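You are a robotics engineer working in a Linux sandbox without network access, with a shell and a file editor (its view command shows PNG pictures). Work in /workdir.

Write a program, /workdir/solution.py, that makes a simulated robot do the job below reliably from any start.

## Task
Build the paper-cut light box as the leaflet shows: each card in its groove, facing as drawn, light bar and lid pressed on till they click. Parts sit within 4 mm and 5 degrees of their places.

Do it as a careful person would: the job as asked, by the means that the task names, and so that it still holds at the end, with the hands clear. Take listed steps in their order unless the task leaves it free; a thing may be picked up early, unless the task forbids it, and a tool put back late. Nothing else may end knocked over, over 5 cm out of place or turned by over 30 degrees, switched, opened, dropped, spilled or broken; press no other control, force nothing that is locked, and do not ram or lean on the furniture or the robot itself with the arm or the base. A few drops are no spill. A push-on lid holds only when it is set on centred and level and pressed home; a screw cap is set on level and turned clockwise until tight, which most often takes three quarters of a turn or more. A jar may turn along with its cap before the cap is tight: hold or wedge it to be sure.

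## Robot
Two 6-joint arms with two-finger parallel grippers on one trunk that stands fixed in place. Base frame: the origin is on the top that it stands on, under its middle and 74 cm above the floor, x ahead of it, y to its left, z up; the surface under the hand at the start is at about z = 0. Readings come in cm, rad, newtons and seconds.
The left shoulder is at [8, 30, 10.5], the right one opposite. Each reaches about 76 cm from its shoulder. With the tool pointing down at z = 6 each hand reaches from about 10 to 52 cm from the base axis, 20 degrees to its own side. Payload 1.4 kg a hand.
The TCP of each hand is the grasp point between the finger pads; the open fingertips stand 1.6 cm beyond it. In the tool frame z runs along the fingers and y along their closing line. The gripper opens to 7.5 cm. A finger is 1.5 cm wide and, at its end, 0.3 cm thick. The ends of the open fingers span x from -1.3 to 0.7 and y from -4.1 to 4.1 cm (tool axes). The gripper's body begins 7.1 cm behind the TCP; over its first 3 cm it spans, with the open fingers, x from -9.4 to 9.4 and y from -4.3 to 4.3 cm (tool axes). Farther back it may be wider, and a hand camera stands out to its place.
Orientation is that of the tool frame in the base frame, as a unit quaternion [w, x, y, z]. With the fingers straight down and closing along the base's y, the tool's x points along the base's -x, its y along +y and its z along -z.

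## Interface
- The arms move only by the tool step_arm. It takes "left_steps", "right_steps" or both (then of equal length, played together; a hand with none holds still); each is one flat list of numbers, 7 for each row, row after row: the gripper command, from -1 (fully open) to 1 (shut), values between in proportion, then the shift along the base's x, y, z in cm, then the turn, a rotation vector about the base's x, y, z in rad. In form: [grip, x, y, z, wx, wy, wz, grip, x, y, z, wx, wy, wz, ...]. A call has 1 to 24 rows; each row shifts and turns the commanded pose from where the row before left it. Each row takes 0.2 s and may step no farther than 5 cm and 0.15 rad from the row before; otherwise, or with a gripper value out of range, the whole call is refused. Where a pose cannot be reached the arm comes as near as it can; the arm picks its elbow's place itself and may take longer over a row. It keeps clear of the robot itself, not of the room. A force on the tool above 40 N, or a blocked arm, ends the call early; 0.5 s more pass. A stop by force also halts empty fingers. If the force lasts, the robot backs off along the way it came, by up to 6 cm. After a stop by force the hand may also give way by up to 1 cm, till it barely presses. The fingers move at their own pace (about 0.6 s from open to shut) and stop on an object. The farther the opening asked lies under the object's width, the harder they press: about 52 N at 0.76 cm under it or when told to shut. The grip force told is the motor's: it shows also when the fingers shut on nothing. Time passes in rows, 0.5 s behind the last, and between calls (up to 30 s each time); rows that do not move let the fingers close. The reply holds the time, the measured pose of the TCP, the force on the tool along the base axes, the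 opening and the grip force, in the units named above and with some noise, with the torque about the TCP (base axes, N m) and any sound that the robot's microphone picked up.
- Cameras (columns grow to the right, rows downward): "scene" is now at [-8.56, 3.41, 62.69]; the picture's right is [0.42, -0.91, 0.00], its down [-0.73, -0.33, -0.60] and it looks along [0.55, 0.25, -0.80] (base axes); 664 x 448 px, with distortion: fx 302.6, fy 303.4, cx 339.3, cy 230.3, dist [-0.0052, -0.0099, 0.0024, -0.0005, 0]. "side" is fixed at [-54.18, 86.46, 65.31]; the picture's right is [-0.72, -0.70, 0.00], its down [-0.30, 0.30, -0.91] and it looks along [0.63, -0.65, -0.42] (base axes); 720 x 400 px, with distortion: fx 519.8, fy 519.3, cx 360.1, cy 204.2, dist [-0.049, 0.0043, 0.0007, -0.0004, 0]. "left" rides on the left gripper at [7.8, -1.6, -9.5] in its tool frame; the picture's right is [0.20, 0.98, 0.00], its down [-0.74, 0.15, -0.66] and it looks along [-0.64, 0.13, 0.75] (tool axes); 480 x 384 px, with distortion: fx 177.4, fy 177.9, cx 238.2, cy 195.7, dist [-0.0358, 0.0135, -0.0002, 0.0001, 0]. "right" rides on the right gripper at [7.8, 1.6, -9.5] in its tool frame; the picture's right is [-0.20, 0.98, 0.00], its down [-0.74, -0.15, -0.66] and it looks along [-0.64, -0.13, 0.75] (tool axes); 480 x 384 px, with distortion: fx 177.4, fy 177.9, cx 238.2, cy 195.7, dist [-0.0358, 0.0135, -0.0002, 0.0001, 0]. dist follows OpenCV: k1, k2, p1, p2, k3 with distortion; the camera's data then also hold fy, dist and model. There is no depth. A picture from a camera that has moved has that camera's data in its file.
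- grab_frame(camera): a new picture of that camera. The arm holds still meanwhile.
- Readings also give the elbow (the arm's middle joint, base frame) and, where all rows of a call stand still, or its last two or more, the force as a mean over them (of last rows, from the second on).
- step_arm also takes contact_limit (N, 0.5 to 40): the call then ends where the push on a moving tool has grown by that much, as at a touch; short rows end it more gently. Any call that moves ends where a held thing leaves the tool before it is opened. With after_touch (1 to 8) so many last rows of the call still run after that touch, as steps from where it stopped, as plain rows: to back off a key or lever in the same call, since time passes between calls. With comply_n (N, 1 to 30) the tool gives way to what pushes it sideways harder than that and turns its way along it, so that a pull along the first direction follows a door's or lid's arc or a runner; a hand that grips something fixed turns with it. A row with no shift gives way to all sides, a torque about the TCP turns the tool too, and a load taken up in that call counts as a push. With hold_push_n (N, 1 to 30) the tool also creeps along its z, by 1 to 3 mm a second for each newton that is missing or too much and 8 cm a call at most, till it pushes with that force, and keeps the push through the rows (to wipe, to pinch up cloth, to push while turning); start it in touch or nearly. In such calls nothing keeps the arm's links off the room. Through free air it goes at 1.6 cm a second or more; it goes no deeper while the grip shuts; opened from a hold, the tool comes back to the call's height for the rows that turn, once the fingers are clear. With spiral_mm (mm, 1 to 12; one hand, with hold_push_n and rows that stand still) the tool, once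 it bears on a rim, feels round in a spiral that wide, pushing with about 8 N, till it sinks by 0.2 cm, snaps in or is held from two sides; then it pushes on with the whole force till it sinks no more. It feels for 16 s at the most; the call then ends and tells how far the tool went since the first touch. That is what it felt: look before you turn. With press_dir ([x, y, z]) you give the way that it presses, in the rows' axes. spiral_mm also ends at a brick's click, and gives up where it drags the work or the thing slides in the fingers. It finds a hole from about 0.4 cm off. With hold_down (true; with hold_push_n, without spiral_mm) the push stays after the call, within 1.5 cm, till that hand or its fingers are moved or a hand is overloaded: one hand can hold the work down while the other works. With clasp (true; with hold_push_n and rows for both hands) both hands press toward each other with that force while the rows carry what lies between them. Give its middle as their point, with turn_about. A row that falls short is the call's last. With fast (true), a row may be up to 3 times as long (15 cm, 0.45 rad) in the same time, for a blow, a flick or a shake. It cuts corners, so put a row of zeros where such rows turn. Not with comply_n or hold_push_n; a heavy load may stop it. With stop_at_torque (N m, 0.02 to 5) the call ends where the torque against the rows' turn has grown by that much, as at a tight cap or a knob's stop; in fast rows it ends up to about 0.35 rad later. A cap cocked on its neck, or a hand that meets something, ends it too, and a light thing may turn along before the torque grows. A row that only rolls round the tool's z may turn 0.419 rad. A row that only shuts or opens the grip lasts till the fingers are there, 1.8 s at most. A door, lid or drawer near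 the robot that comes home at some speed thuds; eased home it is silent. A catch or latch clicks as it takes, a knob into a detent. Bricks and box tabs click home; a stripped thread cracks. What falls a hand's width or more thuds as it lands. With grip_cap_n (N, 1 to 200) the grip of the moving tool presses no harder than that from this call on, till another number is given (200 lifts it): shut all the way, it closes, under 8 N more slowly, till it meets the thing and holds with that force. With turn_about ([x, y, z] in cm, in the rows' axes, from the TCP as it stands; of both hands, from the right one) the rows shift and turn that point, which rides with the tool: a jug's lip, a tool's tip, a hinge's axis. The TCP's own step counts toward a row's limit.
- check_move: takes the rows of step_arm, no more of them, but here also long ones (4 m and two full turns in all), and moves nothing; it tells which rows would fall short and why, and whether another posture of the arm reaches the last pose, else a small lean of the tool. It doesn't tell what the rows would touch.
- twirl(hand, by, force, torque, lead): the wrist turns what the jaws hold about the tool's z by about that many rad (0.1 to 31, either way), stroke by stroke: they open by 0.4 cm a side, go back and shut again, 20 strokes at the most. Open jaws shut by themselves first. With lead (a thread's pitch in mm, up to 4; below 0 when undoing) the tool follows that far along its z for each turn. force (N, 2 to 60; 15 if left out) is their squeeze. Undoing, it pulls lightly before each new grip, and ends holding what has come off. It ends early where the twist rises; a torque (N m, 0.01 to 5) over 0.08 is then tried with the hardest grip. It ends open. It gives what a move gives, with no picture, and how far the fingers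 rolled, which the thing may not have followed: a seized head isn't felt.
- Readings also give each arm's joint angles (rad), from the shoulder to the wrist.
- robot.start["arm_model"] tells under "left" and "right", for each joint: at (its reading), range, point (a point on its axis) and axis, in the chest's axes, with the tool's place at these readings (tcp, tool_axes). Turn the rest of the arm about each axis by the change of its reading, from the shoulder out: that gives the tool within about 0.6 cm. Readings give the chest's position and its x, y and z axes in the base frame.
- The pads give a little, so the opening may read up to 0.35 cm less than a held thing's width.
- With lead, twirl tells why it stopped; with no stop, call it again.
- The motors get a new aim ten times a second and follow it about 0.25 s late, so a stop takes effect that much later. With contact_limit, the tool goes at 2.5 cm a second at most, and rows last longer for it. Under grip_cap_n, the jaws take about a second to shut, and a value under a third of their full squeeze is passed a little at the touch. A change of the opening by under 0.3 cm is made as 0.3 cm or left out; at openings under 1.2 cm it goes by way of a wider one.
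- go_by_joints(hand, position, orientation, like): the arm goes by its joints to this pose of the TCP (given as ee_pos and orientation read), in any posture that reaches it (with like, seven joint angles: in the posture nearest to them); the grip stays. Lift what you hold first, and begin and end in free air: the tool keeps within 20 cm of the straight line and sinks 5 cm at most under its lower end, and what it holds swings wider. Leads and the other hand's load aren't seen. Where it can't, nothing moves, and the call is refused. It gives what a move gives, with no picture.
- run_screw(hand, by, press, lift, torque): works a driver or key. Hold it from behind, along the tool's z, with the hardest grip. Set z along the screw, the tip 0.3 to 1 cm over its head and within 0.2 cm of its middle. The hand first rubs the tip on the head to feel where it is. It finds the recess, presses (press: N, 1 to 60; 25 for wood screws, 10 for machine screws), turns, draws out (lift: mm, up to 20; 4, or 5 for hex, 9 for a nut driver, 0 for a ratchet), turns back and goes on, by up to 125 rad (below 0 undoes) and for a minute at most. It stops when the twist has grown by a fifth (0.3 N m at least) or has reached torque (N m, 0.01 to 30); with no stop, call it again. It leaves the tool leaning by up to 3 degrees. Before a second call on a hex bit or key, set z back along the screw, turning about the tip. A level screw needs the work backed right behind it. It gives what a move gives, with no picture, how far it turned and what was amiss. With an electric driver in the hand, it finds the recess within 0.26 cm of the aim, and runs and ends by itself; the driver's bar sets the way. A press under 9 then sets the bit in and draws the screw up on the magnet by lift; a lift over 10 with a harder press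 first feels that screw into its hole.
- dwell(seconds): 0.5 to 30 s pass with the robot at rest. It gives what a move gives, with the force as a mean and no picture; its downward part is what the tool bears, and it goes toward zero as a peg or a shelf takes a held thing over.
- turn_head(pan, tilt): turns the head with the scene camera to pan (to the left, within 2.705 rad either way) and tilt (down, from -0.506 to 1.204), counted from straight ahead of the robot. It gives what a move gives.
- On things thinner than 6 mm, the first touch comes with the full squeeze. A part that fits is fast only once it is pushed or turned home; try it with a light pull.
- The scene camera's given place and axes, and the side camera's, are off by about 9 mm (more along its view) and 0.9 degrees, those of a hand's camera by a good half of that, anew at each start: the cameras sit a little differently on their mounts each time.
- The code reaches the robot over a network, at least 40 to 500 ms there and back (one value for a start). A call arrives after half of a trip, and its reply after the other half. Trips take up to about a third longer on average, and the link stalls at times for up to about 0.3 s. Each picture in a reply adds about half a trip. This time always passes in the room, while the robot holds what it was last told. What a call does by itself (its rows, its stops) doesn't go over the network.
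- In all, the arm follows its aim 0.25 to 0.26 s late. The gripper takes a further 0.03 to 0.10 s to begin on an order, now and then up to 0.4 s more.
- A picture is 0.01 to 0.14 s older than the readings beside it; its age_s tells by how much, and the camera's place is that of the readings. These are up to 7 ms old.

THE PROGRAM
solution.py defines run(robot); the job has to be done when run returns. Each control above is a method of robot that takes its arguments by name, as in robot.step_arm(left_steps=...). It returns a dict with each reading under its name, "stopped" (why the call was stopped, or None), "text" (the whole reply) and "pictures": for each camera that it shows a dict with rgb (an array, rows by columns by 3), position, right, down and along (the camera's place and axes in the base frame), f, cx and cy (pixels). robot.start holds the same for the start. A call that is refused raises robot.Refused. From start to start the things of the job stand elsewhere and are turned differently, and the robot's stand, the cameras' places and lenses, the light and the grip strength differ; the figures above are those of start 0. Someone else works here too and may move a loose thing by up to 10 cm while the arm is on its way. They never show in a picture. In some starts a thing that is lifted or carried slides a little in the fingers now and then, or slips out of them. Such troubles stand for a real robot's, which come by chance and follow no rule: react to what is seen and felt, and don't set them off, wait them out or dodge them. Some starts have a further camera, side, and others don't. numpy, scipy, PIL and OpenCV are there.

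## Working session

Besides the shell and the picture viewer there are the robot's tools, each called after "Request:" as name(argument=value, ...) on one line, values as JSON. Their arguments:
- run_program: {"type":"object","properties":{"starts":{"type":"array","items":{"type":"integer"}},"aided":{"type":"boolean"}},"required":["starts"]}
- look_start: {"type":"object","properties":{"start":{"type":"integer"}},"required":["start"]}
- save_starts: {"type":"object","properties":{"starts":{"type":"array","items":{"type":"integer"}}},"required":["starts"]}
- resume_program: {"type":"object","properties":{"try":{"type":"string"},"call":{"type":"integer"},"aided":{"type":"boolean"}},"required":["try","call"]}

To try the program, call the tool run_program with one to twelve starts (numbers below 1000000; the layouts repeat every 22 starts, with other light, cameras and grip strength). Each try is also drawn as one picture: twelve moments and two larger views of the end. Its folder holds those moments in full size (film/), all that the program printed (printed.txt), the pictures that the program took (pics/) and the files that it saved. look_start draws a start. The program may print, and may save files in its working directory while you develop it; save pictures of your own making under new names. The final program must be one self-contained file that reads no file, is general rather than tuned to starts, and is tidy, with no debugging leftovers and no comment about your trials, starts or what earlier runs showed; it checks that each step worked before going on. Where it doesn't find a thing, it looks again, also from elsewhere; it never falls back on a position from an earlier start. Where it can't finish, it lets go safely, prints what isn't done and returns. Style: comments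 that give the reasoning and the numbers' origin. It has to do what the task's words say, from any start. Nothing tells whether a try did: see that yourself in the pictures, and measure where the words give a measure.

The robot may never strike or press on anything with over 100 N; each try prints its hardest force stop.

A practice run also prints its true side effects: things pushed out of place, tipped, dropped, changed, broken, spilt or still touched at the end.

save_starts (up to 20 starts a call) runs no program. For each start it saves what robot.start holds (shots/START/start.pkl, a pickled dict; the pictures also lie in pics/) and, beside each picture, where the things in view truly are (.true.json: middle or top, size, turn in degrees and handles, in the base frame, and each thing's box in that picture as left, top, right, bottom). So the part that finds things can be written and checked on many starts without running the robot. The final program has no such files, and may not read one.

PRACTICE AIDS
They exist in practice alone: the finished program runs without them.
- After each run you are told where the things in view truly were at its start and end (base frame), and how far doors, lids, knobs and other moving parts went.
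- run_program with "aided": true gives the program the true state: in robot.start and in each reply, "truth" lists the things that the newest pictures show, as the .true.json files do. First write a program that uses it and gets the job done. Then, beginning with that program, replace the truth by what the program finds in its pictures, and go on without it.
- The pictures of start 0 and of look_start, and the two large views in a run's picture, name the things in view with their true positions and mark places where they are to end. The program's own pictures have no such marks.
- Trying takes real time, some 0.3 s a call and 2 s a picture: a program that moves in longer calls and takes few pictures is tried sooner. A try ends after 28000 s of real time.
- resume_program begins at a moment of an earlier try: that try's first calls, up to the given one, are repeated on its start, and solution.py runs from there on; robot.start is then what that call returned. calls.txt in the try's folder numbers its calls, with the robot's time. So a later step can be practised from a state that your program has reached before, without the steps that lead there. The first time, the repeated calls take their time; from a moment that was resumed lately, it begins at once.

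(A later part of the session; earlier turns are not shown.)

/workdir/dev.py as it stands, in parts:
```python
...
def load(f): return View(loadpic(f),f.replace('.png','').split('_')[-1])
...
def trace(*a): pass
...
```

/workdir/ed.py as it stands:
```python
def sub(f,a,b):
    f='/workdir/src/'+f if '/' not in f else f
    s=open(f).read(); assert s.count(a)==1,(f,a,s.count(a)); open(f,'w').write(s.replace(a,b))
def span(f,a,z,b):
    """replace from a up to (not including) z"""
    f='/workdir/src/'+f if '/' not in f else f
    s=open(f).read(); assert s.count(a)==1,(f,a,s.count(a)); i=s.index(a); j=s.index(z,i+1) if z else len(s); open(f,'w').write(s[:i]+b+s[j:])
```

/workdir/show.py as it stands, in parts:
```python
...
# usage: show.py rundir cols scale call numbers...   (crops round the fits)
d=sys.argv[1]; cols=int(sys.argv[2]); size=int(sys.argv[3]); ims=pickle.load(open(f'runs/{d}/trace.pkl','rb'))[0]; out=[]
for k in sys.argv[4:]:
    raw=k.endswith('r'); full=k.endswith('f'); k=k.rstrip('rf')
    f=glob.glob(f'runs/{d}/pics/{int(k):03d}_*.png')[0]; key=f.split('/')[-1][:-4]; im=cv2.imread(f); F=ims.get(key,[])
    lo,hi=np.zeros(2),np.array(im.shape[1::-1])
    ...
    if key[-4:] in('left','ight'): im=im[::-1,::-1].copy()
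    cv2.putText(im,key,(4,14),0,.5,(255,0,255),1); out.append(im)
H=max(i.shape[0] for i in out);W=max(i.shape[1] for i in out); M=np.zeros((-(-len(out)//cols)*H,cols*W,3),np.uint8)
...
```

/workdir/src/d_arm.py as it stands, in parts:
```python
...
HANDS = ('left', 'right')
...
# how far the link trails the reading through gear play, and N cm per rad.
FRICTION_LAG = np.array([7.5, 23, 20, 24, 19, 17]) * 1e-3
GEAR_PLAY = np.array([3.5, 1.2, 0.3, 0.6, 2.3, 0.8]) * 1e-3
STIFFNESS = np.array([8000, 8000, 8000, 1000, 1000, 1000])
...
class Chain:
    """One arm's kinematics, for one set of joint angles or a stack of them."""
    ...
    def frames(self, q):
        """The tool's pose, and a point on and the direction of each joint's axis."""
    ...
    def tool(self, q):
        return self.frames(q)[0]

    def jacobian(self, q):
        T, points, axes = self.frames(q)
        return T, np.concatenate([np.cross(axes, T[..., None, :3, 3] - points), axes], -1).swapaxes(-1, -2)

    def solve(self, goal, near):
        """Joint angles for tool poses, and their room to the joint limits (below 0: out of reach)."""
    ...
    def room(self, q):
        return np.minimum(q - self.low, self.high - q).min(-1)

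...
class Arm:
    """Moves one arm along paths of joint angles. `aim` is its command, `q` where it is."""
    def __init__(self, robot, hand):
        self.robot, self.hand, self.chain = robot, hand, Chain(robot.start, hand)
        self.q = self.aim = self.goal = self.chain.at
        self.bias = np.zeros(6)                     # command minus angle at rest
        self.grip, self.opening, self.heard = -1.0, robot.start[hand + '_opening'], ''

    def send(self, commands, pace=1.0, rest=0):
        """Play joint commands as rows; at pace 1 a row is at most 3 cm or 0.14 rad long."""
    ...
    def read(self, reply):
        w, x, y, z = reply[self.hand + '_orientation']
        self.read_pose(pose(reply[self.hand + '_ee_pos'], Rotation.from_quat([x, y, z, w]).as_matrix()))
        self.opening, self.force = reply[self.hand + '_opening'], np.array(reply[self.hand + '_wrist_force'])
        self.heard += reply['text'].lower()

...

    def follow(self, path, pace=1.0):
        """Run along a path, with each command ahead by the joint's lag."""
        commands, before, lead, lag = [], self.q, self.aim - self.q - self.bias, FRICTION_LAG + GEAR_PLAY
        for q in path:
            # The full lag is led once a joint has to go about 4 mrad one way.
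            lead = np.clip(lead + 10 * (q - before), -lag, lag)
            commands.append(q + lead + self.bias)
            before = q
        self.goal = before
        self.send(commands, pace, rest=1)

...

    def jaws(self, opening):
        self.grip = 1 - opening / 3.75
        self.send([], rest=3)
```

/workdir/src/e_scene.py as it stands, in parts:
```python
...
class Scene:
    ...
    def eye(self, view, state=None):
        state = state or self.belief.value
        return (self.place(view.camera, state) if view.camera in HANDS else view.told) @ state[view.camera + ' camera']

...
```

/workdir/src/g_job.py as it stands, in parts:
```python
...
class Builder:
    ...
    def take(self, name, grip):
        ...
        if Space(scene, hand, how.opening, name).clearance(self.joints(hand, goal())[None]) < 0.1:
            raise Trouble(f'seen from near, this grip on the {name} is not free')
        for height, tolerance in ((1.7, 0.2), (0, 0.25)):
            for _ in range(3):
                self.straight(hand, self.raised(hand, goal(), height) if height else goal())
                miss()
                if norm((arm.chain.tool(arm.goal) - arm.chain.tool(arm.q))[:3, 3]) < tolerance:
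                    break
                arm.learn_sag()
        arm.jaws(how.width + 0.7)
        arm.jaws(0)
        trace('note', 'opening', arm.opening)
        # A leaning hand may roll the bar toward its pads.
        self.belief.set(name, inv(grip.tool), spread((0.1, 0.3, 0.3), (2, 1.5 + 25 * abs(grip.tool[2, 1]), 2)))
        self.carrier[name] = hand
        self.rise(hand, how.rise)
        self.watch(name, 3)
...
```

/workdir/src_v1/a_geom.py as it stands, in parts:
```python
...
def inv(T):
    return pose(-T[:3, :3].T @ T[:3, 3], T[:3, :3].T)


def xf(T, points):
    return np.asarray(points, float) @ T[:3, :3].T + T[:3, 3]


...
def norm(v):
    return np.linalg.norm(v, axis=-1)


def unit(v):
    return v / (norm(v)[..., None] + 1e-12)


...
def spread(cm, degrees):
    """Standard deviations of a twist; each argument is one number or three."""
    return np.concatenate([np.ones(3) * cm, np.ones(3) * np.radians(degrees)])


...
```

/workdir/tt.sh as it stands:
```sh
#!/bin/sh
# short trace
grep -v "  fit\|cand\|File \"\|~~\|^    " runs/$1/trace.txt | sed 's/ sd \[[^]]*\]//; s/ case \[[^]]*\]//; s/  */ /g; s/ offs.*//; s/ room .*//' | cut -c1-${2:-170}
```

```bash
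cd /workdir && cat > t26.py <<'E'
exec(open('dev.py').read())
D=pickle.load(open('calls015.pkl','rb')); d=sys.argv[1]; h=sys.argv[2]
start=pickle.load(open('runs/'+d+'/trace.pkl','rb'))[2]; ch=Chain(start,h)
f=lambda v,w='%5.1f':' '.join(w%x for x in v)
for c in D[d]:
    if c['h']==h and int(sys.argv[3])<=c['i']<=int(sys.argv[4]):
        J=ch.jacobian(c['q'])[1]; G=-np.linalg.pinv(J[:3].T)*STIFFNESS; lag=c['A'][-1]-c['q']
        delta=np.linalg.solve(G@np.linalg.inv(J)[:,:3],c['F']-G@lag); T=ch.tool(c['A'])
        print('%3d %2d t%5.1f'%(c['i'],len(c['A'])-1,c['t']),'mv',f(T[-1,:3,3]-T[0,:3,3]),'| err',f(10*(T[-1,:3,3]-c['pos'])),'| off',f(10*delta),'| tau/K',f(-J[:3,:3].T@c['F']/8,'%4.0f'),'lag',f(lag*1e3,'%4.0f'),'room %.2f'%ch.room(c['A']).min())
E
python3 t26.py 015_start0 right 0 215
```

```text
  3  9 t  6.2 mv   0.1   0.1   3.3 | err   1.0  -0.1   5.2 | off   6.6   2.3 -18.8 | tau/K    8   13   36 lag    5  -33   21  -28   14   12 room 0.12
  4  4 t  7.6 mv  -3.1  -1.6   7.6 | err   4.0  -4.4   0.1 | off   3.6  -0.8  -9.1 | tau/K   -4   14   27 lag   -1   -4   10  -26   21  -12 room 0.20
 12 17 t 52.8 mv  -8.3  33.4  -2.3 | err   6.5   7.3   2.5 | off  -3.9  -2.2   9.8 | tau/K    5   -7  -25 lag    1   12  -11  -29   15   16 room 0.34
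 14  9 t 55.7 mv   0.4   6.7  -1.0 | err  -0.6   0.8  -4.2 | off  -3.2 -13.6  24.8 | tau/K  -15  -25  -48 lag   -5   30  -33   32  -23  -16 room 0.28
 16 20 t 60.6 mv   6.1 -40.4   2.4 | err  -8.3  -3.8  -0.3 | off   4.1   1.6  -7.2 | tau/K   -2    4   20 lag   -9  -14   10   21   13   15 room 0.24
116  3 t195.9 mv   0.0   0.0   0.0 | err  -2.5  -1.5   1.1 | off   0.1   0.8  -4.2 | tau/K    0    1    9 lag   -2   -0   -6   14    9    8 room 0.24
117 17 t199.9 mv -11.7  22.8  -8.7 | err  -0.8   4.4   2.0 | off   1.2   0.8 -10.1 | tau/K    5    8   28 lag    5  -21   17  -29  -16  -15 room 0.24
119  5 t201.8 mv   0.5  -0.2  -2.4 | err   1.6   2.6  -8.0 | off  -0.3  -2.0   3.4 | tau/K   -6   11    8 lag   -6   19   16  -25  -18  -17 room 0.49
121  5 t203.7 mv   0.6   0.6   2.4 | err   9.5   5.9  12.0 | off  -0.8   0.6  -3.9 | tau/K    2  -11  -12 lag    0  -14  -25  -20   14  -12 room 0.53
123  4 t205.4 mv  -0.4  -0.6  -1.3 | err  -0.8   0.9   0.7 | off  -1.0  -2.0   6.6 | tau/K   -8   -8  -21 lag   -9   17  -18   17  -19   17 room 0.49
125  6 t207.5 mv  -0.8   0.3  -1.5 | err  -1.8   3.2   1.7 | off  -1.3   2.1 -10.2 | tau/K    9    9   29 lag    1  -20   17  -24  -20    1 room 0.49
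127  4 t209.1 mv   1.2  -0.6  -1.1 | err   6.0  -0.5  -4.9 | off  -1.3   0.1   3.9 | tau/K   -4    5   -1 lag   -9   14    6  -20    9  -15 room 0.60
129  4 t211.1 mv  -0.0   0.8   2.3 | err   6.4   4.9  12.7 | off  -0.2   2.7  -4.6 | tau/K    9  -12  -12 lag    6  -22  -22  -13   18   13 room 0.60
131  3 t212.8 mv   0.0   0.0   0.0 | err   6.1   4.9  12.4 | off  -0.5   2.6  -4.4 | tau/K    9  -12  -11 lag    5  -23  -20  -14   16   13 room 0.60
132  3 t214.2 mv   0.0   0.0   0.0 | err   7.5   4.5  11.7 | off   0.9   2.7 -10.3 | tau/K    2    1    2 lag   -1  -20  -20  -16   13   10 room 0.60
133  8 t216.4 mv  -0.4  -1.0   2.5 | err   2.3  -2.1  10.7 | off   0.0   1.0  -2.7 | tau/K   -3  -15  -17 lag   -6  -13  -29   27    9   -5 room 0.45
136 15 t220.9 mv   1.7  19.7   8.5 | err  -1.1  -0.7  -5.9 | off  -6.6 -15.7  24.7 | tau/K    1  -28  -45 lag    6   26  -27   29   15   19 room 0.13
139  5 t223.2 mv  -0.2   0.0   0.6 | err  -0.8   1.3  13.9 | off   8.3  19.6 -35.1 | tau/K   11   32   52 lag    9  -29    0  -20   19   15 room 0.13
142 21 t228.7 mv   0.2  -0.1  -0.3 | err  -0.5  -0.0   4.4 | off   2.0   0.9  -3.0 | tau/K   -3   -2   -0 lag   -0   -4  -10    3   -3    0 room 0.17
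145 21 t234.1 mv  -0.1   0.0  -0.1 | err  -0.2  -0.8   5.5 | off  -2.3   2.7  -3.8 | tau/K    7   -4    2 lag   -0   -4  -15    8    1    1 room 0.18
148  5 t236.3 mv   0.3  -0.0  -0.4 | err   0.6   0.6  13.0 | off   4.0  15.7 -28.8 | tau/K    1   22   44 lag  -10  -28    4  -20  -26   -6 room 0.21
149  3 t237.5 mv   0.2  -0.2  -0.5 | err   1.0  -1.4  12.4 | off   6.5  16.0 -30.6 | tau/K   -3   24   48 lag   -9  -36   17  -22  -20  -16 room 0.28
152  3 t239.3 mv  -0.0  -0.5  -0.0 | err   0.4  -5.7  12.2 | off   3.9  16.5 -26.5 | tau/K    4   18   37 lag   -8  -39   17   -7   -2   -6 room 0.28
155  9 t242.3 mv  -0.3   1.1  -2.3 | err  -1.6  -0.9  -6.1 | off  -4.8 -17.2  28.7 | tau/K   -3  -33  -50 lag    7   29  -31   33   17   15 room 0.12
158  8 t245.2 mv   0.3  -0.2   3.8 | err  -0.2   0.8  15.1 | off   6.9  17.2 -27.8 | tau/K    1   21   38 lag   -6  -37   12  -30  -17   14 room 0.12
159  3 t246.3 mv  -1.0  -0.9   1.7 | err  -2.6  -7.2  15.7 | off   3.7   6.8 -13.1 | tau/K    4   -8    4 lag    6  -16  -42   41   19  -16 room 0.13
162  6 t248.8 mv   1.2   0.3  -1.6 | err   5.4  -1.2  11.8 | off   5.5  12.7 -23.0 | tau/K   -4   16   33 lag   -6  -24    1  -19   13   -9 room 0.13
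165 21 t254.3 mv  -0.7   0.5  -0.6 | err   0.1  -0.4   2.9 | off   2.0   1.9  -4.0 | tau/K   -3    1    6 lag   -1   -9    5   -6   -2   -4 room 0.18
168 21 t259.8 mv   0.0  -0.0  -0.2 | err   0.5   0.5   7.3 | off   2.4   5.7 -11.9 | tau/K    1    6   15 lag   -1   -8  -13   -1   -0    1 room 0.19
171 21 t265.4 mv   0.0   0.1   0.2 | err  -0.1  -0.2   4.1 | off   0.5   4.1  -7.7 | tau/K    3    6    9 lag    0   -0  -16    8    1    1 room 0.19
174  6 t267.9 mv   0.4  -0.1  -0.4 | err   0.7   0.7  14.3 | off   7.9  16.1 -31.6 | tau/K   -2   24   49 lag   -6  -37   15  -30  -17  -12 room 0.22
175  3 t269.1 mv   0.2  -0.2  -0.5 | err   0.4  -0.3  13.2 | off   6.3  15.9 -32.6 | tau/K    1   26   50 lag   -5  -31    6  -17  -14  -13 room 0.29
178  9 t272.2 mv  -0.1   0.7  -2.4 | err   0.8   0.1  -5.4 | off  -7.5 -16.2  28.7 | tau/K    1  -33  -52 lag    5   36  -45   38   15  -14 room 0.14
181  8 t275.0 mv   0.1  -0.2   3.8 | err  -0.5   0.5  14.0 | off   7.1  16.9 -27.0 | tau/K    0   21   38 lag   -7  -38   19  -32  -20   13 room 0.14
182  3 t276.2 mv  -1.1  -0.9   1.7 | err  -3.7  -6.2  15.8 | off   0.9  -1.8   2.0 | tau/K    1  -31  -25 lag    6  -20  -35   32   16   14 room 0.14
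185  6 t278.8 mv   1.4   0.2  -1.6 | err   5.0  -1.1  14.7 | off   5.8  17.7 -31.1 | tau/K    2   24   46 lag   -6  -30    0  -22   14   -1 room 0.14
188 21 t284.3 mv  -0.9   0.4  -0.4 | err  -1.2   0.2   2.3 | off   3.6   2.1  -5.7 | tau/K   -2    5    8 lag    2   -4   -2   -0   -1   -0 room 0.18
191 21 t289.8 mv  -0.1  -0.0  -0.3 | err   0.2   0.9   1.9 | off  -0.5   1.3  -2.0 | tau/K    3    1    1 lag    1    2  -10    1    1    1 room 0.17
194  6 t292.2 mv   0.2  -0.0  -0.4 | err   1.6   1.3   8.0 | off   4.2  15.0 -25.8 | tau/K    1   26   45 lag   -8  -26   21  -32  -19   -6 room 0.21
195  4 t293.6 mv   0.2  -0.2  -0.5 | err   2.9   0.5   2.2 | off   2.5  16.4 -27.3 | tau/K    5   36   55 lag  -10  -18   27  -29  -18  -18 room 0.28
198  5 t295.9 mv  -0.2  -0.1   0.5 | err   0.1  -0.7  -4.9 | off  -1.5 -17.5  27.2 | tau/K  -21  -31  -51 lag   -6   14   -7   15  -18  -13 room 0.18
199  3 t297.1 mv  -0.5   0.4   0.5 | err   1.3  -0.5  -5.8 | off  -8.4 -17.9  26.1 | tau/K   -1  -32  -47 lag    2   35  -42   35   17   16 room 0.12
202  7 t299.7 mv   0.4  -0.1   0.6 | err   0.0   1.7  14.2 | off   4.8  14.1 -24.7 | tau/K    3   16   36 lag   -4  -30    5  -27  -12   13 room 0.12
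205 21 t305.2 mv  -0.1   0.1  -0.5 | err   0.1  -0.0   5.3 | off  -0.6   1.9  -3.8 | tau/K    2   -3    1 lag   -1   -2  -15    6   -2   -0 room 0.19
208 21 t310.7 mv   0.1  -0.1  -0.1 | err   2.1   1.9   6.2 | off  -1.8  -1.9   2.1 | tau/K   -1  -12  -10 lag   -2    1  -21   -1   -0    2 room 0.19
211 21 t316.2 mv   0.1   0.1   0.0 | err   1.1   1.8   4.3 | off  -1.8  -5.7   7.0 | tau/K   -3  -16  -18 lag   -0    8  -27    7   -1   -1 room 0.19
214  6 t318.7 mv   0.3  -0.1  -0.4 | err   0.4   1.2  11.9 | off   5.7  14.9 -28.0 | tau/K    0   22   45 lag   -6  -32   16  -31  -17    2 room 0.22
215  4 t320.1 mv   0.2  -0.2  -0.5 | err   0.4  -0.1  12.8 | off   6.8  17.4 -31.1 | tau/K    0   26   49 lag   -8  -42   28  -36  -20   -6 room 0.29
```

```bash
cd /workdir; cat > t27.py <<'E'
exec(open('dev.py').read())
D=pickle.load(open('calls015.pkl','rb')); f=lambda v,w='%5.1f':' '.join(w%x for x in v)
rows=[]
for d in D:
    start=pickle.load(open('runs/'+d+'/trace.pkl','rb'))[2]
    for h in HANDS:
        ch=Chain(start,h)
        for c in D[d]:
            if c['h']!=h or len(c['A'])==22: continue
            A=c['A']; q=c['q0'].copy(); run=np.zeros(6)
            for a in A:   # play model with generous lag
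                n=np.clip(q,a-1.3*FRICTION_LAG,a+1.3*FRICTION_LAG); m=n-q; run=np.where(m*run<0,m,run+m); q=n
            m=c['q']-q; run=np.where(np.abs(run)<1e-9,np.where(len(A)<9,m,0),run)
            T,P,Ax=ch.frames(c['q']); out=unit(np.cross(Ax[1],Z)); out*=np.sign(out@(T[:3,3]-P[1]))
            x=(np.vstack([P[1:4],xf(T,[-3,0,-13])])-P[1])@out
            rows.append((d,h,c['i'],np.sign(run)*(np.abs(run)>.008),(A[-1]-c['q'])*1e3,x,c['F']))
pickle.dump(rows,open('lag015.pkl','wb'))
def rob(A,y):
    w=np.ones(len(y))
    for _ in range(20):
        p=np.linalg.lstsq(A*w[:,None],y*w,rcond=None)[0]; r=y-A@p; s=1.48*np.median(abs(r)); w=1/np.sqrt(1+(r/s/2)**2)
    return p,s
for j in range(6):
    R=[r for r in rows if r[3][j]]; s=np.array([r[3][j] for r in R]); y=np.array([r[4][j] for r in R]); x=np.array([np.diff(r[5]) for r in R])
    F=np.c_[np.ones(len(y)),x]
    p,sd=rob(np.c_[F*s[:,None],F],y); p0,sd0=rob(np.c_[s,np.ones(len(y))],y)
    print('j',j+1,len(R),'const',f(p0),'sd %.1f'%sd0,'| lag',f(p[:4],'%6.2f'),'bias',f(p[4:],'%6.2f'),'sd %.1f'%sd)
for d in D:
  for h in HANDS:
    o=''
    for j in range(6):
        R=[r for r in rows if r[3][j] and r[:2]==(d,h)]
        if len(R)<14: o+=' |'+' '*16; continue
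        s=np.array([r[3][j] for r in R]); y=np.array([r[4][j] for r in R]); x=np.array([r[5][2]-30 for r in R])
        p,sd=rob(np.c_[s,np.ones(len(y)),s*x,x] if j==1 else np.c_[s,np.ones(len(y))],y); o+=' |'+f(p[:2],'%3.0f')+' '+f(p[2:],'%5.2f')+' (%.1f)'%sd
    if o.strip(' |'): print(d[4:].ljust(8),h[0],o)
E
python3 t27.py
```

```text
j 1 825 const   7.7   0.0 sd 4.0 | lag  -5.58  -0.02   0.55   0.16 bias  19.75  -0.11  -0.79  -0.26 sd 3.9
j 2 965 const  19.8  -2.9 sd 8.7 | lag  -9.38   0.72   1.18   0.21 bias  13.02  -0.14  -0.69  -0.03 sd 5.7
j 3 1124 const  18.6  -1.5 sd 7.2 | lag  12.86  -0.05   0.27  -0.41 bias -17.02  -0.13   0.65  -0.13 sd 7.3
j 4 979 const  23.1  -1.4 sd 5.8 | lag  34.75   0.01  -0.48   0.13 bias   4.03   0.12  -0.26   0.42 sd 5.7
j 5 774 const  18.6  -0.3 sd 3.9 | lag  27.47   0.00  -0.35  -0.23 bias   1.43  -0.04  -0.04  -0.28 sd 4.0
j 6 702 const  15.4   1.0 sd 5.4 | lag   8.55  -0.04   0.29  -0.11 bias  22.28  -0.04  -0.87  -0.06 sd 5.4
start0   l  |  8   1  (2.2) | 24  -3  0.81  0.01 (4.9) | 21  -4  (4.6) | 20   1  (4.3) | 18  -0  (4.8) | 15   1  (6.1)
start0   r  |  6  -0  (2.7) | 23   1  1.37  0.00 (6.2) | 21 -13  (12.2) | 29   4  (7.1) | 17  -1  (2.5) |                
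start1   l  |  9  -2  (2.4) | 23  -9  0.57 -0.42 (2.7) | 17  -1  (2.8) | 21  -1  (2.6) | 18  -0  (4.7) | 18  -2  (2.9)
start1   r  |  9  -0  (2.1) | 23  -3  0.10 -0.33 (2.3) | 17   5  (7.6) | 21  -5  (4.9) | 17   0  (1.9) | 12   0  (1.2)
start11  l  |  8  -0  (3.4) | 22  -6  0.67 -0.29 (2.6) | 17   1  (4.0) | 23  -3  (3.2) | 21   0  (2.6) | 16   1  (4.2)
start12  l  |  9  -2  (3.9) | 23  -5  0.48 -0.27 (4.2) | 19   4  (5.5) | 24  -7  (5.5) | 16  -0  (1.8) | 19  -2  (4.7)
start12  r  |  8  -3  (4.3) | 27  -3  0.75 -0.67 (3.8) | 21  -3  (8.3) | 22  -0  (6.3) | 20  -1  (2.9) | 14   0  (3.8)
start13  l  |  7   7  (5.1) | 26  -5  0.73 -0.16 (5.2) | 18   2  (7.4) | 23  -5  (5.7) | 21   1  (3.8) | 14   8  (5.1)
start13  r  |  6   2  (3.3) | 24  -3  0.78 -0.18 (4.8) | 22  -3  (5.6) | 27  -3  (5.9) | 14   1  (3.1) | 12   2  (2.8)
start14  l  |  7  -1  (3.1) | 24  -6  0.73 -0.12 (3.6) | 18  -0  (5.4) | 23  -1  (4.4) | 18   1  (3.9) | 16   2  (4.9)
start3   l  |  6  -0  (2.9) | 20  -5  0.64 -0.23 (2.8) | 20  -1  (5.3) | 20  -1  (3.4) | 15   1  (2.8) | 17   1  (3.9)
start3   r  |  9  -2  (1.9) | 26  -3  1.22 -0.08 (5.8) | 23  -9  (12.0) | 24   4  (6.7) | 20  -1  (2.0) |                
start4   l  |  9  -2  (4.6) | 21  -2  0.61 -0.04 (5.3) | 16  -4  (6.4) | 21  -1  (5.7) | 18  -1  (3.6) | 13  -1  (5.0)
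start4   r  | 10  -4  (3.5) | 20  -2  0.15 -0.44 (4.3) | 14   3  (10.6) | 25  -2  (6.6) | 17  -0  (3.3) | 15  -2  (2.7)
start6   l  |  8   3  (3.4) | 26  -9  0.81 -0.06 (5.0) | 18   2  (5.0) | 25   0  (4.4) | 19   2  (4.7) | 16   1  (6.0)
start7   l  |  8   0  (3.6) | 24  -2  0.66 -0.26 (4.1) | 18  -4  (4.6) | 24  -1  (4.3) | 18  -2  (3.4) | 13   0  (3.2)
start8   l  | 10  -1  (1.9) | 22   2  0.61  0.50 (10.7) | 22  -0  (6.8) | 23  -2  (6.4) | 23  -1  (4.4) | 17   1  (4.5)
start8   r  |  8  -3  (1.9) | 24  -2  0.96 -0.52 (5.0) | 17  -6  (7.6) | 23   3  (5.1) | 19  -2  (3.1) |                
start9   l  |  6  -1  (3.8) | 22  -5  0.55 -0.47 (3.3) | 20  -7  (5.3) | 25   0  (5.8) | 17  -1  (2.9) | 18   0  (5.5)
start9   r  |  8   1  (3.6) | 22  -4  0.93 -0.47 (2.9) | 21  -1  (5.2) | 20  -3  (5.7) | 21   1  (2.7) | 18   2  (4.0)
```

```bash
cd /workdir && cat > t28.py <<'E'
exec(open('dev.py').read())
D=pickle.load(open('calls015.pkl','rb')); f=lambda v,w='%5.1f':' '.join(w%x for x in v)
ST={d:pickle.load(open('runs/'+d+'/trace.pkl','rb'))[2] for d in D}
L0=np.array([7.7,23.5,19,23,18.5,16])*1e-3
def model(ch,q,use):
    P=ch.frames(q)[1]; x=norm((P[3]-P[1])[:2]); L=L0.copy(); b=np.zeros(6)
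    if use: L[1]=.001+.00075*x; b[1]=-.00014*x
    return L,b
def test(use,mode,gain=.3,sc=.08,sj=.003,wander=.03):
    out={}
    for d in D:
        for h in HANDS:
            ch=Chain(ST[d],h); x=np.zeros(15); P=np.diag(np.r_[np.full(6,.002),.1*L0,np.zeros(3)]**2); R=[]
            for c in D[d]:
                if c['h']!=h: continue
                L,b=model(ch,c['q'],use); J=ch.jacobian(c['q'])[1]; Ji=np.linalg.inv(J)[:,:3]
                b=b+x[:6]+Ji@x[12:]; L=L+x[6:12]; q=c['q0'].copy()
                for a in c['A']: q=np.clip(q,a-b-L,a-b+L)
                rock=len(c['A'])==22 and norm(c['A'][-1]-c['A'][0])<.15
                if rock: q=a-b
                e=q-c['q']; s=(a-b-q)/L; contact=c['F'][2]>12
                if not contact and norm(c['A'][-1]-c['A'][0])>0: R.append(np.r_[J@e,rock])
                known=(np.abs(s)>.999)|rock
                if contact or not known.any() or norm(c['A'][-1]-c['A'][0])==0: continue
                if mode=='gain': x[:6]+=gain*np.clip(e,-.02,.02)
                if mode=='cart': x[12:]+=gain*np.clip((J@e)[:3],-.4,.4)
                if mode=='kf':
                    P[12:,12:]+=np.eye(3)*wander**2
                    H=np.c_[np.eye(6),np.diag(s),Ji][known]; N=(np.eye(6)*sj**2+sc**2*Ji@Ji.T)[np.ix_(known,known)]
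                    S=H@P@H.T+N; m=e[known]@np.linalg.solve(S,e[known])/known.sum(); S=S*max(1,m/2)
                    K=P@H.T@np.linalg.inv(S); x+=K@e[known]; P-=K@H@P
            out[d,h]=np.array(R)
    A=np.vstack(list(out.values()))
    for rock in (0,1):
        B=np.abs(A[A[:,6]==rock][:,:3])*10
        print(use,mode,gain,sc,sj,wander,'rock' if rock else 'ff  ',len(B),'med',f(np.median(B,0)),'p90',f(np.percentile(B,90,0)),'p97',f(np.percentile(B,97,0)))
    return out
test(0,'gain',.3); test(1,''); test(1,'gain',.3); test(1,'gain',.6); test(1,'cart',.3); test(1,'cart',.5); test(1,'kf'); test(1,'kf',wander=.06); o=test(1,'kf',sc=.04,wander=.05)
E
python3 t28.py
```

```text
0 gain 0.3 0.08 0.003 0.03 ff   1287 med   0.8   0.8   1.7 p90   2.4   2.0   4.3 p97   3.7   3.1   6.3
0 gain 0.3 0.08 0.003 0.03 rock 107 med   0.4   0.5   0.8 p90   1.1   1.2   3.1 p97   1.4   1.5   5.8
1  0.3 0.08 0.003 0.03 ff   1287 med   0.9   0.8   1.1 p90   2.4   2.4   2.9 p97   3.5   3.2   4.4
1  0.3 0.08 0.003 0.03 rock 107 med   0.8   0.7   1.4 p90   1.6   2.6   4.3 p97   2.3   3.5   5.8
1 gain 0.3 0.08 0.003 0.03 ff   1287 med   0.7   0.7   0.9 p90   2.2   1.9   2.7 p97   3.6   2.9   5.3
1 gain 0.3 0.08 0.003 0.03 rock 107 med   0.5   0.5   0.7 p90   1.1   1.1   3.0 p97   1.3   1.4   5.6
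1 gain 0.6 0.08 0.003 0.03 ff   1287 med   0.8   0.8   1.0 p90   2.4   2.1   2.8 p97   3.6   3.1   5.5
1 gain 0.6 0.08 0.003 0.03 rock 107 med   0.5   0.5   0.6 p90   1.2   1.2   3.1 p97   1.5   1.5   6.2
1 cart 0.3 0.08 0.003 0.03 ff   1287 med   0.7   0.7   0.9 p90   2.1   1.9   2.6 p97   3.2   2.8   4.9
1 cart 0.3 0.08 0.003 0.03 rock 107 med   0.4   0.5   0.6 p90   1.0   1.0   2.7 p97   1.4   1.4   5.0
1 cart 0.5 0.08 0.003 0.03 ff   1287 med   0.8   0.7   1.0 p90   2.2   2.1   2.8 p97   3.2   2.9   5.5
1 cart 0.5 0.08 0.003 0.03 rock 107 med   0.4   0.5   0.7 p90   1.1   1.1   3.0 p97   1.6   1.5   5.1
1 kf 0.3 0.08 0.003 0.03 ff   1287 med   0.6   0.6   0.8 p90   1.9   1.7   2.2 p97   3.2   2.7   4.1
1 kf 0.3 0.08 0.003 0.03 rock 107 med   0.4   0.4   0.7 p90   1.0   1.1   3.2 p97   1.3   1.4   5.2
1 kf 0.3 0.08 0.003 0.06 ff   1287 med   0.7   0.6   0.9 p90   2.0   1.7   2.3 p97   3.3   2.7   4.2
1 kf 0.3 0.08 0.003 0.06 rock 107 med   0.4   0.4   0.7 p90   1.0   1.1   3.3 p97   1.5   1.5   5.2
1 kf 0.3 0.04 0.003 0.05 ff   1287 med   0.7   0.6   0.9 p90   2.0   1.8   2.3 p97   3.3   2.8   4.2
1 kf 0.3 0.04 0.003 0.05 rock 107 med   0.4   0.4   0.7 p90   1.0   1.1   3.4 p97   1.4   1.5   5.2
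```

```bash
cd /workdir && python3 - <<'E'
from ed import *
sub('d_arm.py',"FRICTION_LAG = np.array([7.5, 23, 20, 24, 19, 17]) * 1e-3\n","FRICTION_LAG = np.array([7.7, 23.5, 19, 23, 18.5, 16]) * 1e-3\n")
sub('d_arm.py',"# command minus angle at rest","# shift and turn added to all commands")
span('d_arm.py',"    def follow(self","    def jaws",'''    def command_for(self, q):
        """The command that would hold the arm at q without friction, and each joint's lag there.
        The shoulder's lag and sag grow with its load, which goes with the wrist's reach."""
        points, shoulder = self.chain.frames(q)[1], np.eye(6)[1]
        reach = norm((points[3] - points[1])[:2])
        bias = np.clip(np.linalg.solve(self.chain.jacobian(q)[1], self.bias), -0.04, 0.04)
        return q + bias - 0.14e-3 * reach * shoulder, FRICTION_LAG + 0.75e-3 * (reach - 30) * shoulder

    def follow(self, path, pace=1.0):
        """Run along a path, with each command ahead by the joint's lag."""
        commands, self.goal, lead = [], self.q, self.aim - self.command_for(self.q)[0]
        for q in path:
            command, lag = self.command_for(q)
            # The full lag is led once a joint has to go about 4 mrad one way.
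            lead = np.clip(lead + 10 * (q - self.goal), -lag - GEAR_PLAY, lag + GEAR_PLAY)
            commands.append(command + lead)
            self.goal = q
        self.send(commands, pace, rest=1)

    def settle(self, q):
        """Friction stops the hand 1 to 2 mm off. Rocking each command about its goal,
        from above the lag to below it, leaves about 0.4 mm."""
        self.goal, (command, lag) = q, self.command_for(q)
        sway = lag * [1, 1, -1, 1, 1, 1]            # with these signs the joints' rocking partly cancels
        swings = [(-1) ** i * size * sway for i, size in enumerate(np.linspace(1.4, 0.7, 10))]
        self.send(command + np.vstack([np.repeat(swings, 2, 0), np.zeros(6)]))

    def learn(self, share):
        """Add a share of what the last move missed to all later commands."""
        most = spread(0.4, 1)
        self.bias = self.bias + share * np.clip(self.chain.jacobian(self.q)[1] @ (self.goal - self.q), -most, most)

    def push(self, q, point, force):
        """Command the joints so far beyond q that their give makes this force at a point in the tool's axes."""
        T, J = self.chain.jacobian(q)
        give = J.T @ np.concatenate([force, np.cross(T[:3, :3] @ point, force)]) / STIFFNESS
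        self.send(self.command_for(q)[0] + give, pace=0.2, rest=2)

''')
E
sed -i 's/learn_sag()/learn(0.5)/' src/g_job.py; for s in 1 12; do ./tt.sh 015_start$s 170 | head -34; done
```

```text
[17 66s] == grip bar left yaw 100 tilt 6 y 6.4 lean -20 worth 4.0
[21 77s] grasp miss [ 0.33 1.63 3.03 -1.6 0.5 -0.11]
[23 80s] grasp miss [-0.04 0.22 1.34 0.99 -1.08 0.11]
[25 82s] grasp miss [ 0.32 0.84 1.85 -1.12 1.33 -0. ]
[27 84s] grasp miss [ 0.13 0.66 1.55 -0.06 -0.4 -0.16]
[29 87s] grasp miss [-0.15 -0.11 0.17 0.6 -0.97 0.34]
[31 90s] grasp miss [ 0.17 0.22 0.12 -1.23 1.13 -0.19]
[33 92s] grasp miss [ 0.16 0.23 0.04 0.09 0.16 -0.23]
[35 96s] opening 1.55
[38 98s] held bar ends [-8.2 13.38 -7.41] [-9.95 27.16 -7.25] rot [0.26 6.21 7.3 ] F [-1.2 1.8 -4. ] 1.55
[38 98s] TROUBLE there is no free place for the bar
[40 109s] TROUBLE the bar is not in the fingers
[66 210s] TROUBLE the bar was not found
[89 304s] TROUBLE the bar was not found
[112 398s] TROUBLE the bar was not found
[135 493s] TROUBLE the bar was not found
[135 493s] cpu 180.45755520400002
[17 62s] == grip bar left yaw -90 tilt 12 y 0.0 lean 0 worth 10.4
[20 75s] grasp miss [ 0.46 0.07 3.4 -1.1 -0.64 -0.06]
[22 77s] grasp miss [ 0.36 0.16 1.95 0.25 0.07 -0.14]
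[24 79s] grasp miss [ 0.27 0.23 1.51 -0.98 0.14 0.16]
[26 81s] grasp miss [ 0.3 -0.14 1.74 0.84 -0.07 -0.25]
[28 83s] grasp miss [ 0.05 0.21 0.14 -1.03 -0.13 0.62]
[30 85s] grasp miss [0.01 0.23 0.16 0.1 0.06 0.52]
[32 88s] opening 1.51
[35 90s] held bar ends [-12.04 9.64 -7.7 ] [-10.57 23.47 -7.7 ] rot [-0.03 -0.83 -6.04] F [ 1.2 -2.7 -4.6] 1.51
[38 99s] TROUBLE the bar is not in the fingers
[63 189s] TROUBLE the bar was not found
[86 276s] TROUBLE the bar was not found
[109 363s] TROUBLE the bar was not found
[132 452s] TROUBLE the bar was not found
[155 540s] TROUBLE the bar was not found
[155 540s] cpu 218.836088696
```

```bash
cd /workdir && for s in 4 9; do ./tt.sh 015_start$s 170 | grep -v "grasp miss" | head -27; done
```

```text
[23 80s] == grip bar left yaw -90 tilt 24 y 1.0 lean 0 worth 8.7
[26 89s] TROUBLE the bar is not where it was
[38 126s] == grip bar left yaw -90 tilt 26 y 0.0 lean 0 worth 9.5
[54 149s] opening 1.51
[57 151s] held bar ends [-8.65 33.69 -7.2 ] [-12.56 20.37 -7.73] rot [ -3.71 -2.64 163.54] F [ 0.1 4.1 -4. ] 1.49
[61 162s] held bar ends [-0.33 -6.84 2.11] [-0.4 7.02 1.17] rot [-3.88 -3.93 0.42] F [-4.7 3.2 -4.1] 1.49
[64 164s] held bar ends [-0.26 -7.28 1.8 ] [-0.23 6.56 0.5 ] rot [-5.38 -4.01 0.07] F [-1.8 -1.9 2.5] 1.49
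[64 164s] line up [0.23 0.01 0.35]
[67 169s] held bar ends [-0.01 -7.3 2.26] [-0.02 6.52 0.83] rot [-5.9 -4.49 0.29] F [-0.1 0. -0.8] 1.49
[67 169s] line up [0.09 0.03 0.13]
[70 173s] TROUBLE the bar is not in the fingers
[95 258s] == grip bar left yaw 80 tilt 29 y -6.4 lean -5 worth 8.4
[99 274s] TROUBLE the bar is not where it was
[123 357s] == grip bar left yaw 80 tilt 29 y -6.4 lean -5 worth 8.4
[127 372s] TROUBLE the bar is not where it was
[151 456s] == grip bar left yaw 80 tilt 29 y -6.4 lean -5 worth 8.4
[155 472s] TROUBLE the bar is not where it was
[179 555s] == grip bar left yaw 80 tilt 29 y -6.4 lean 0 worth 8.5
[183 571s] TROUBLE the bar is not where it was
[184 576s] cpu 214.932947621
[17 64s] == grip bar left yaw 90 tilt -6 y 2.0 lean 0 worth 10.6
[32 89s] opening 1.53
[35 92s] held bar ends [-9.11 21.01 -7.92] [-8.91 34.91 -7.79] rot [ 0.56 0.11 -0.81] F [-1.4 0.2 -4.4] 1.53
[35 92s] aside [ 14. 0. 0. 0. 0. -20.] 15
[40 110s] held bar ends [ 8.18 -6.38 -10.37] [ 12.87 6.71 -10.13] rot [ 0.78 -1.27 -19.73] F [ 0.4 -1.5 2.4] 1.5
[40 110s] line up [0.46 0.18 0.49]
[43 114s] held bar ends [ 8.04 -6.45 -10.07] [ 12.57 6.69 -10.28] rot [ -0.96 -0.31 -19. ] F [-9.1 1.8 -1.1] 1.5
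[43 114s] line up [0.32 0.17 0.39]
[46 116s] held bar ends [ 7.66 -6.53 -10.23] [ 12.41 6.53 -10.07] rot [ 0.62 -0.35 -19.99] F [-7.8 2.4 -2.4] 1.5
[46 116s] line up [0.07 0. 0.34]
[49 120s] held bar ends [ 7.85 -6.82 -9.91] [12.46 6.24 -8.77] rot [ 4.55 -1.32 -19.44] F [-9.7 1. -2. ] 1.5
[49 120s] line up [0.13 0.3 1.14]
[49 120s] TROUBLE the bar stays [0.1 0.3 1.1] cm off its way
[52 125s] held bar ends [-0.5 -7.32 3.08] [-0. 6.46 1.39] rot [-7.04 -4.12 -1.81] F [ 6. -0.2 2.9] 1.5
[55 128s] held bar ends [-0.04 -7.36 2.34] [0.08 6.44 0.67] rot [-6.92 -4.11 -0.26] F [4.8 0.8 3.7] 1.5
[55 128s] line up [0.08 0.11 0.19]
[58 133s] TROUBLE the bar is not in the fingers
[84 232s] TROUBLE the bar was not found
[107 324s] TROUBLE the bar was not found
[130 415s] TROUBLE the bar was not found
[153 508s] TROUBLE the bar was not found
[153 508s] cpu 182.141015648
```

```bash
cd /workdir && for s in 1 12 4 9; do grep -B5 -m1 "not in the fingers" runs/015_start$s/trace.txt | cut -c1-150 | grep -v held; done; python3 - <<'E'
import pickle,numpy as np
D=pickle.load(open('/workdir/calls015.pkl','rb'))
for s,i in ((1,40),(12,38),(4,70),(9,58)): print(s,[(c['i'],c['op']) for c in D['015_start%d'%s] if i-4<=c['i']<=i+1])
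E
head -20 runs/015_start1/calls.txt | cut -c1-120; ls runs/015_start1/pics | grep png | head -12 | tr '\n' ' '; for s in 3 4 11 14; do grep -B3 "not where it was" runs/015_start$s/trace.txt | cut -c1-110 | head -9; done
```

```text
[38 98s]   fit scene bar 0.49 143 [ 0.1  -0.07  0.03  0.95 -3.04  0.19] 
[38 98s] TROUBLE there is no free place for the bar
[40 109s]   fit left case 0.84 659 [ 0.12 -0.09  0.24 -0.21 -0.35 -0.22] 
[40 109s]   fit left bar 0.16 101 [-0.01  0.13  0.16  0.74  0.34  0.22] 
[40 109s] TROUBLE the bar is not in the fingers
[35 90s]   fit scene case 0.75 717 [-0.05 -0.13  0.01  0.26  0.91  0.18] 
[35 90s]   fit scene bar 0.67 47 [-0.    0.12  0.11  0.66 -0.27  0.04] 
[38 99s]   fit left case 0.79 621 [ 0.26 -0.12  0.19 -0.43  0.11  0.31] 
[38 99s]   fit left bar 0.42 92 [-0.   -0.02 -0.06  0.11  0.15  0.04] 
[38 99s] TROUBLE the bar is not in the fingers
[67 169s]   fit scene bar 0.59 109 [ 0.    0.04  0.02  0.06 -0.18  0.06] 
[67 169s] line up [0.09 0.03 0.13]
[70 173s]   fit left case 0.79 609 [ 0.04  0.01  0.02 -0.   -0.05  0.03] 
[70 173s]   fit left bar 0.44 80 [ 0.   -0.02 -0.01  0.04 -0.14  0.06] 
[70 173s] TROUBLE the bar is not in the fingers
[55 128s]   fit scene bar 0.71 104 [-0.01  0.02 -0.02 -0.39 -0.09  0.09] 
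[55 128s] line up [0.08 0.11 0.19]
[58 133s]   fit left case 0.77 694 [-0.06  0.09 -0.03  0.03  0.02  0.01] 
[58 133s]   fit left bar 0.45 96 [-0.   -0.02 -0.05 -0.26  0.09  0.01] 
[58 133s] TROUBLE the bar is not in the fingers
1 [(36, 1.55), (39, 1.51), (41, 3.02)]
12 [(36, 1.51), (37, 1.51), (39, 3.02)]
4 [(68, 1.49), (69, 1.49), (71, 3.0)]
9 [(56, 1.5), (57, 1.5), (59, 3.0)]
1 2.6 s step_arm
2 4.5 s step_arm
3 7.1 s step_arm
4 8.8 s step_arm
5 10.3 s turn_head
6 10.7 s grab_frame
7 43.9 s step_arm
8 44.3 s grab_frame
9 47.5 s step_arm
10 47.9 s grab_frame
11 52.6 s step_arm
12 56.8 s step_arm
13 57.2 s grab_frame
14 60.5 s step_arm
15 60.8 s grab_frame
16 66.1 s step_arm
17 66.5 s grab_frame
18 69.8 s step_arm
19 75.7 s step_arm
20 76.8 s step_arm
000_left.png 000_right.png 000_scene.png 000_side.png 007_scene.png 010_left.png 012_left.png 016_right.png 019_right.png 022_scene.png 027_left.png 029_left.png [17 63s] == grip bar left yaw -90 tilt 14 y 0.0 lean 0 worth 11.5 room 0.26400098641441794 offs [-0.21  0.07 -
[20 73s]   fit left bar 0.15 163 [-0.14  0.18 -0.22  0.2   0.33 -1.66] 
[20 73s]   fit left case 0.52 202 [-0.25  0.1  -0.01  0.06  0.06 -0.29] 
[20 73s] TROUBLE the bar is not where it was
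--
[22 78s] == grip bar left yaw -90 tilt 14 y 0.0 lean 0 worth 11.5 room 0.26835011963804245 offs [-0.2   0.06 -
[25 88s]   fit left bar 0.14 163 [-0.15  0.07 -0.15  0.1   0.36 -2.03] 
[25 88s]   fit left case 0.56 206 [-0.07  0.    0.05 -0.03 -0.03 -0.13] 
[25 88s] TROUBLE the bar is not where it was
[23 80s]   fit left bar 0.66 150 [ 0.22 -0.15 -0.02 -0.03 -0.03 -1.07] 
[23 80s] == grip bar left yaw -90 tilt 24 y 1.0 lean 0 worth 8.7 room 0.39174947621875766 offs [-0.4   0.2  -0
[26 89s]   fit left bar 0.44 163 [-0.22 -0.23 -0.3  -0.72  0.54 -0.39] 
[26 89s] TROUBLE the bar is not where it was
--
[95 258s] == grip bar left yaw 80 tilt 29 y -6.4 lean -5 worth 8.4 room 0.4379348589891565 offs [-0.36  0.52 -
[99 274s]   fit left bar 0.18 78 [-0.58 -0.06  0.09 -0.01  0.7  -0.45] 
[99 274s]   fit left case 0.27 85 [ 0.28  0.2   0.15 -0.3   0.13  0.83] 
[99 274s] TROUBLE the bar is not where it was
[24 88s]   fit left case 0.82 180 [-0.06 -0.06  0.19 -0.14 -0.15 -0.22] 
[24 88s] grasp miss [-0.54 -0.76  2.6  -0.34 -0.49  0.17]
[26 90s]   fit left case 0.73 171 [-0.01  0.02  0.01  0.01 -0.06 -0.04] 
[26 90s] TROUBLE the bar is not where it was
--
[32 106s]   fit left case 0.82 184 [ 0.01  0.01  0.03 -0.03 -0.08 -0.02] 
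[32 106s] grasp miss [-0.73 -0.97  2.52  0.06 -0.63 -0.05]
[34 109s]   fit left case 0.75 171 [ 0.01  0.01 -0.02  0.03 -0.04  0.  ] 
[34 109s] TROUBLE the bar is not where it was
[17 64s] == grip bar left yaw -90 tilt 14 y 0.0 lean 0 worth 11.5 room 0.3594446118230361 offs [-0.11  0.15  0
[20 71s]   fit left bar 0.38 163 [-0.38  0.37 -0.11  0.59  0.58  1.79] 
[20 71s]   fit left case 0.33 109 [ 0.3  -0.07 -0.17 -0.27 -0.64 -0.1 ] 
[20 71s] TROUBLE the bar is not where it was
```

```bash
cd /workdir && python3 - <<'E'
from ed import *
sub('/workdir/show.py',"f=glob.glob(f'runs/{d}/pics/{int(k):03d}_*.png')[0]; key=f.split('/')[-1][:-4]; im=cv2.imread(f)",
"""d,k=('%s_start%s'%(sys.argv[1],k.split(':')[0]),k.split(':')[1]) if ':' in k else (d,k); ims,rec,_=pickle.load(open(f'runs/{d}/trace.pkl','rb'))
    files=sorted([f for f in glob.glob(f'runs/{d}/pics/*.png') if '/000_' not in f],key=lambda f:int(f.split('/')[-1].split('_')[0]))
    f=files[sum(r[0]=='grab_frame' for r in rec[:int(k)])-1]; key='%03d_'%int(k)+f.split('_')[-1][:-4]; im=cv2.imread(f)""")
sub('/workdir/show.py',"ims=pickle.load(open(f'runs/{d}/trace.pkl','rb'))[0]; ","")
sub('/workdir/show.py',"cv2.putText(im,key,","cv2.putText(im,d[9:]+':'+key,")
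E
python3 show.py 015 3 520 1:40 12:38 4:70 3:20f 14:20f 11:26f
```

```text
(no output)
```

View /workdir/v/a.png

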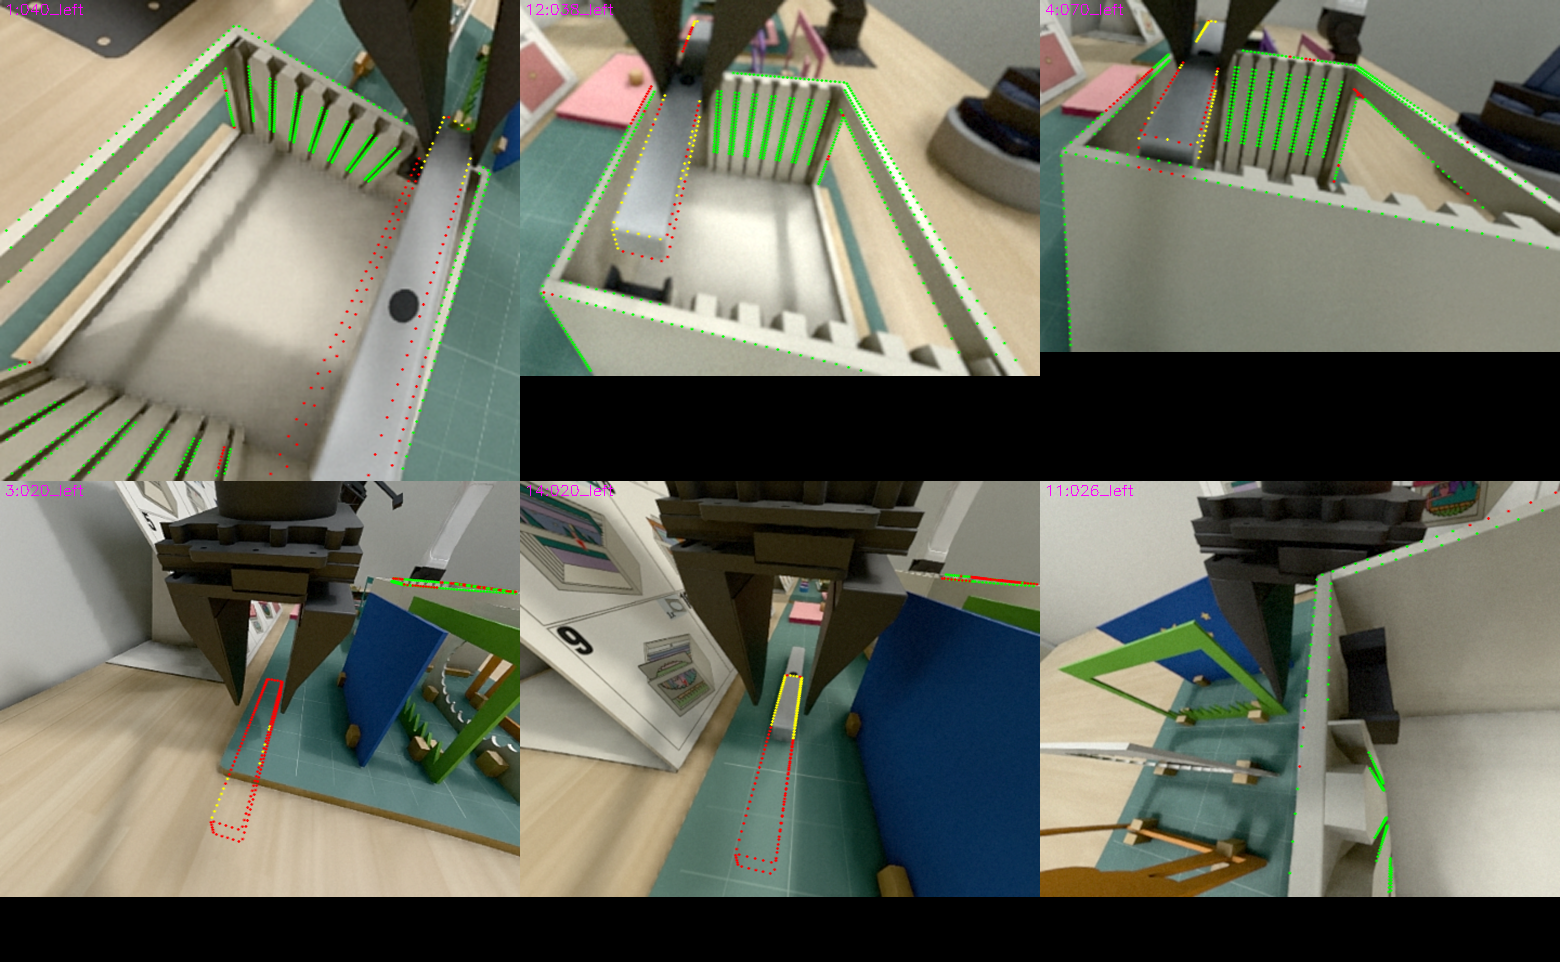

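```bash
cd /workdir
python3 show.py 015 3 520 1:38r 9:35r 4:57r 14:20r 9:46r 1:40r
```

```text
(no output)
```

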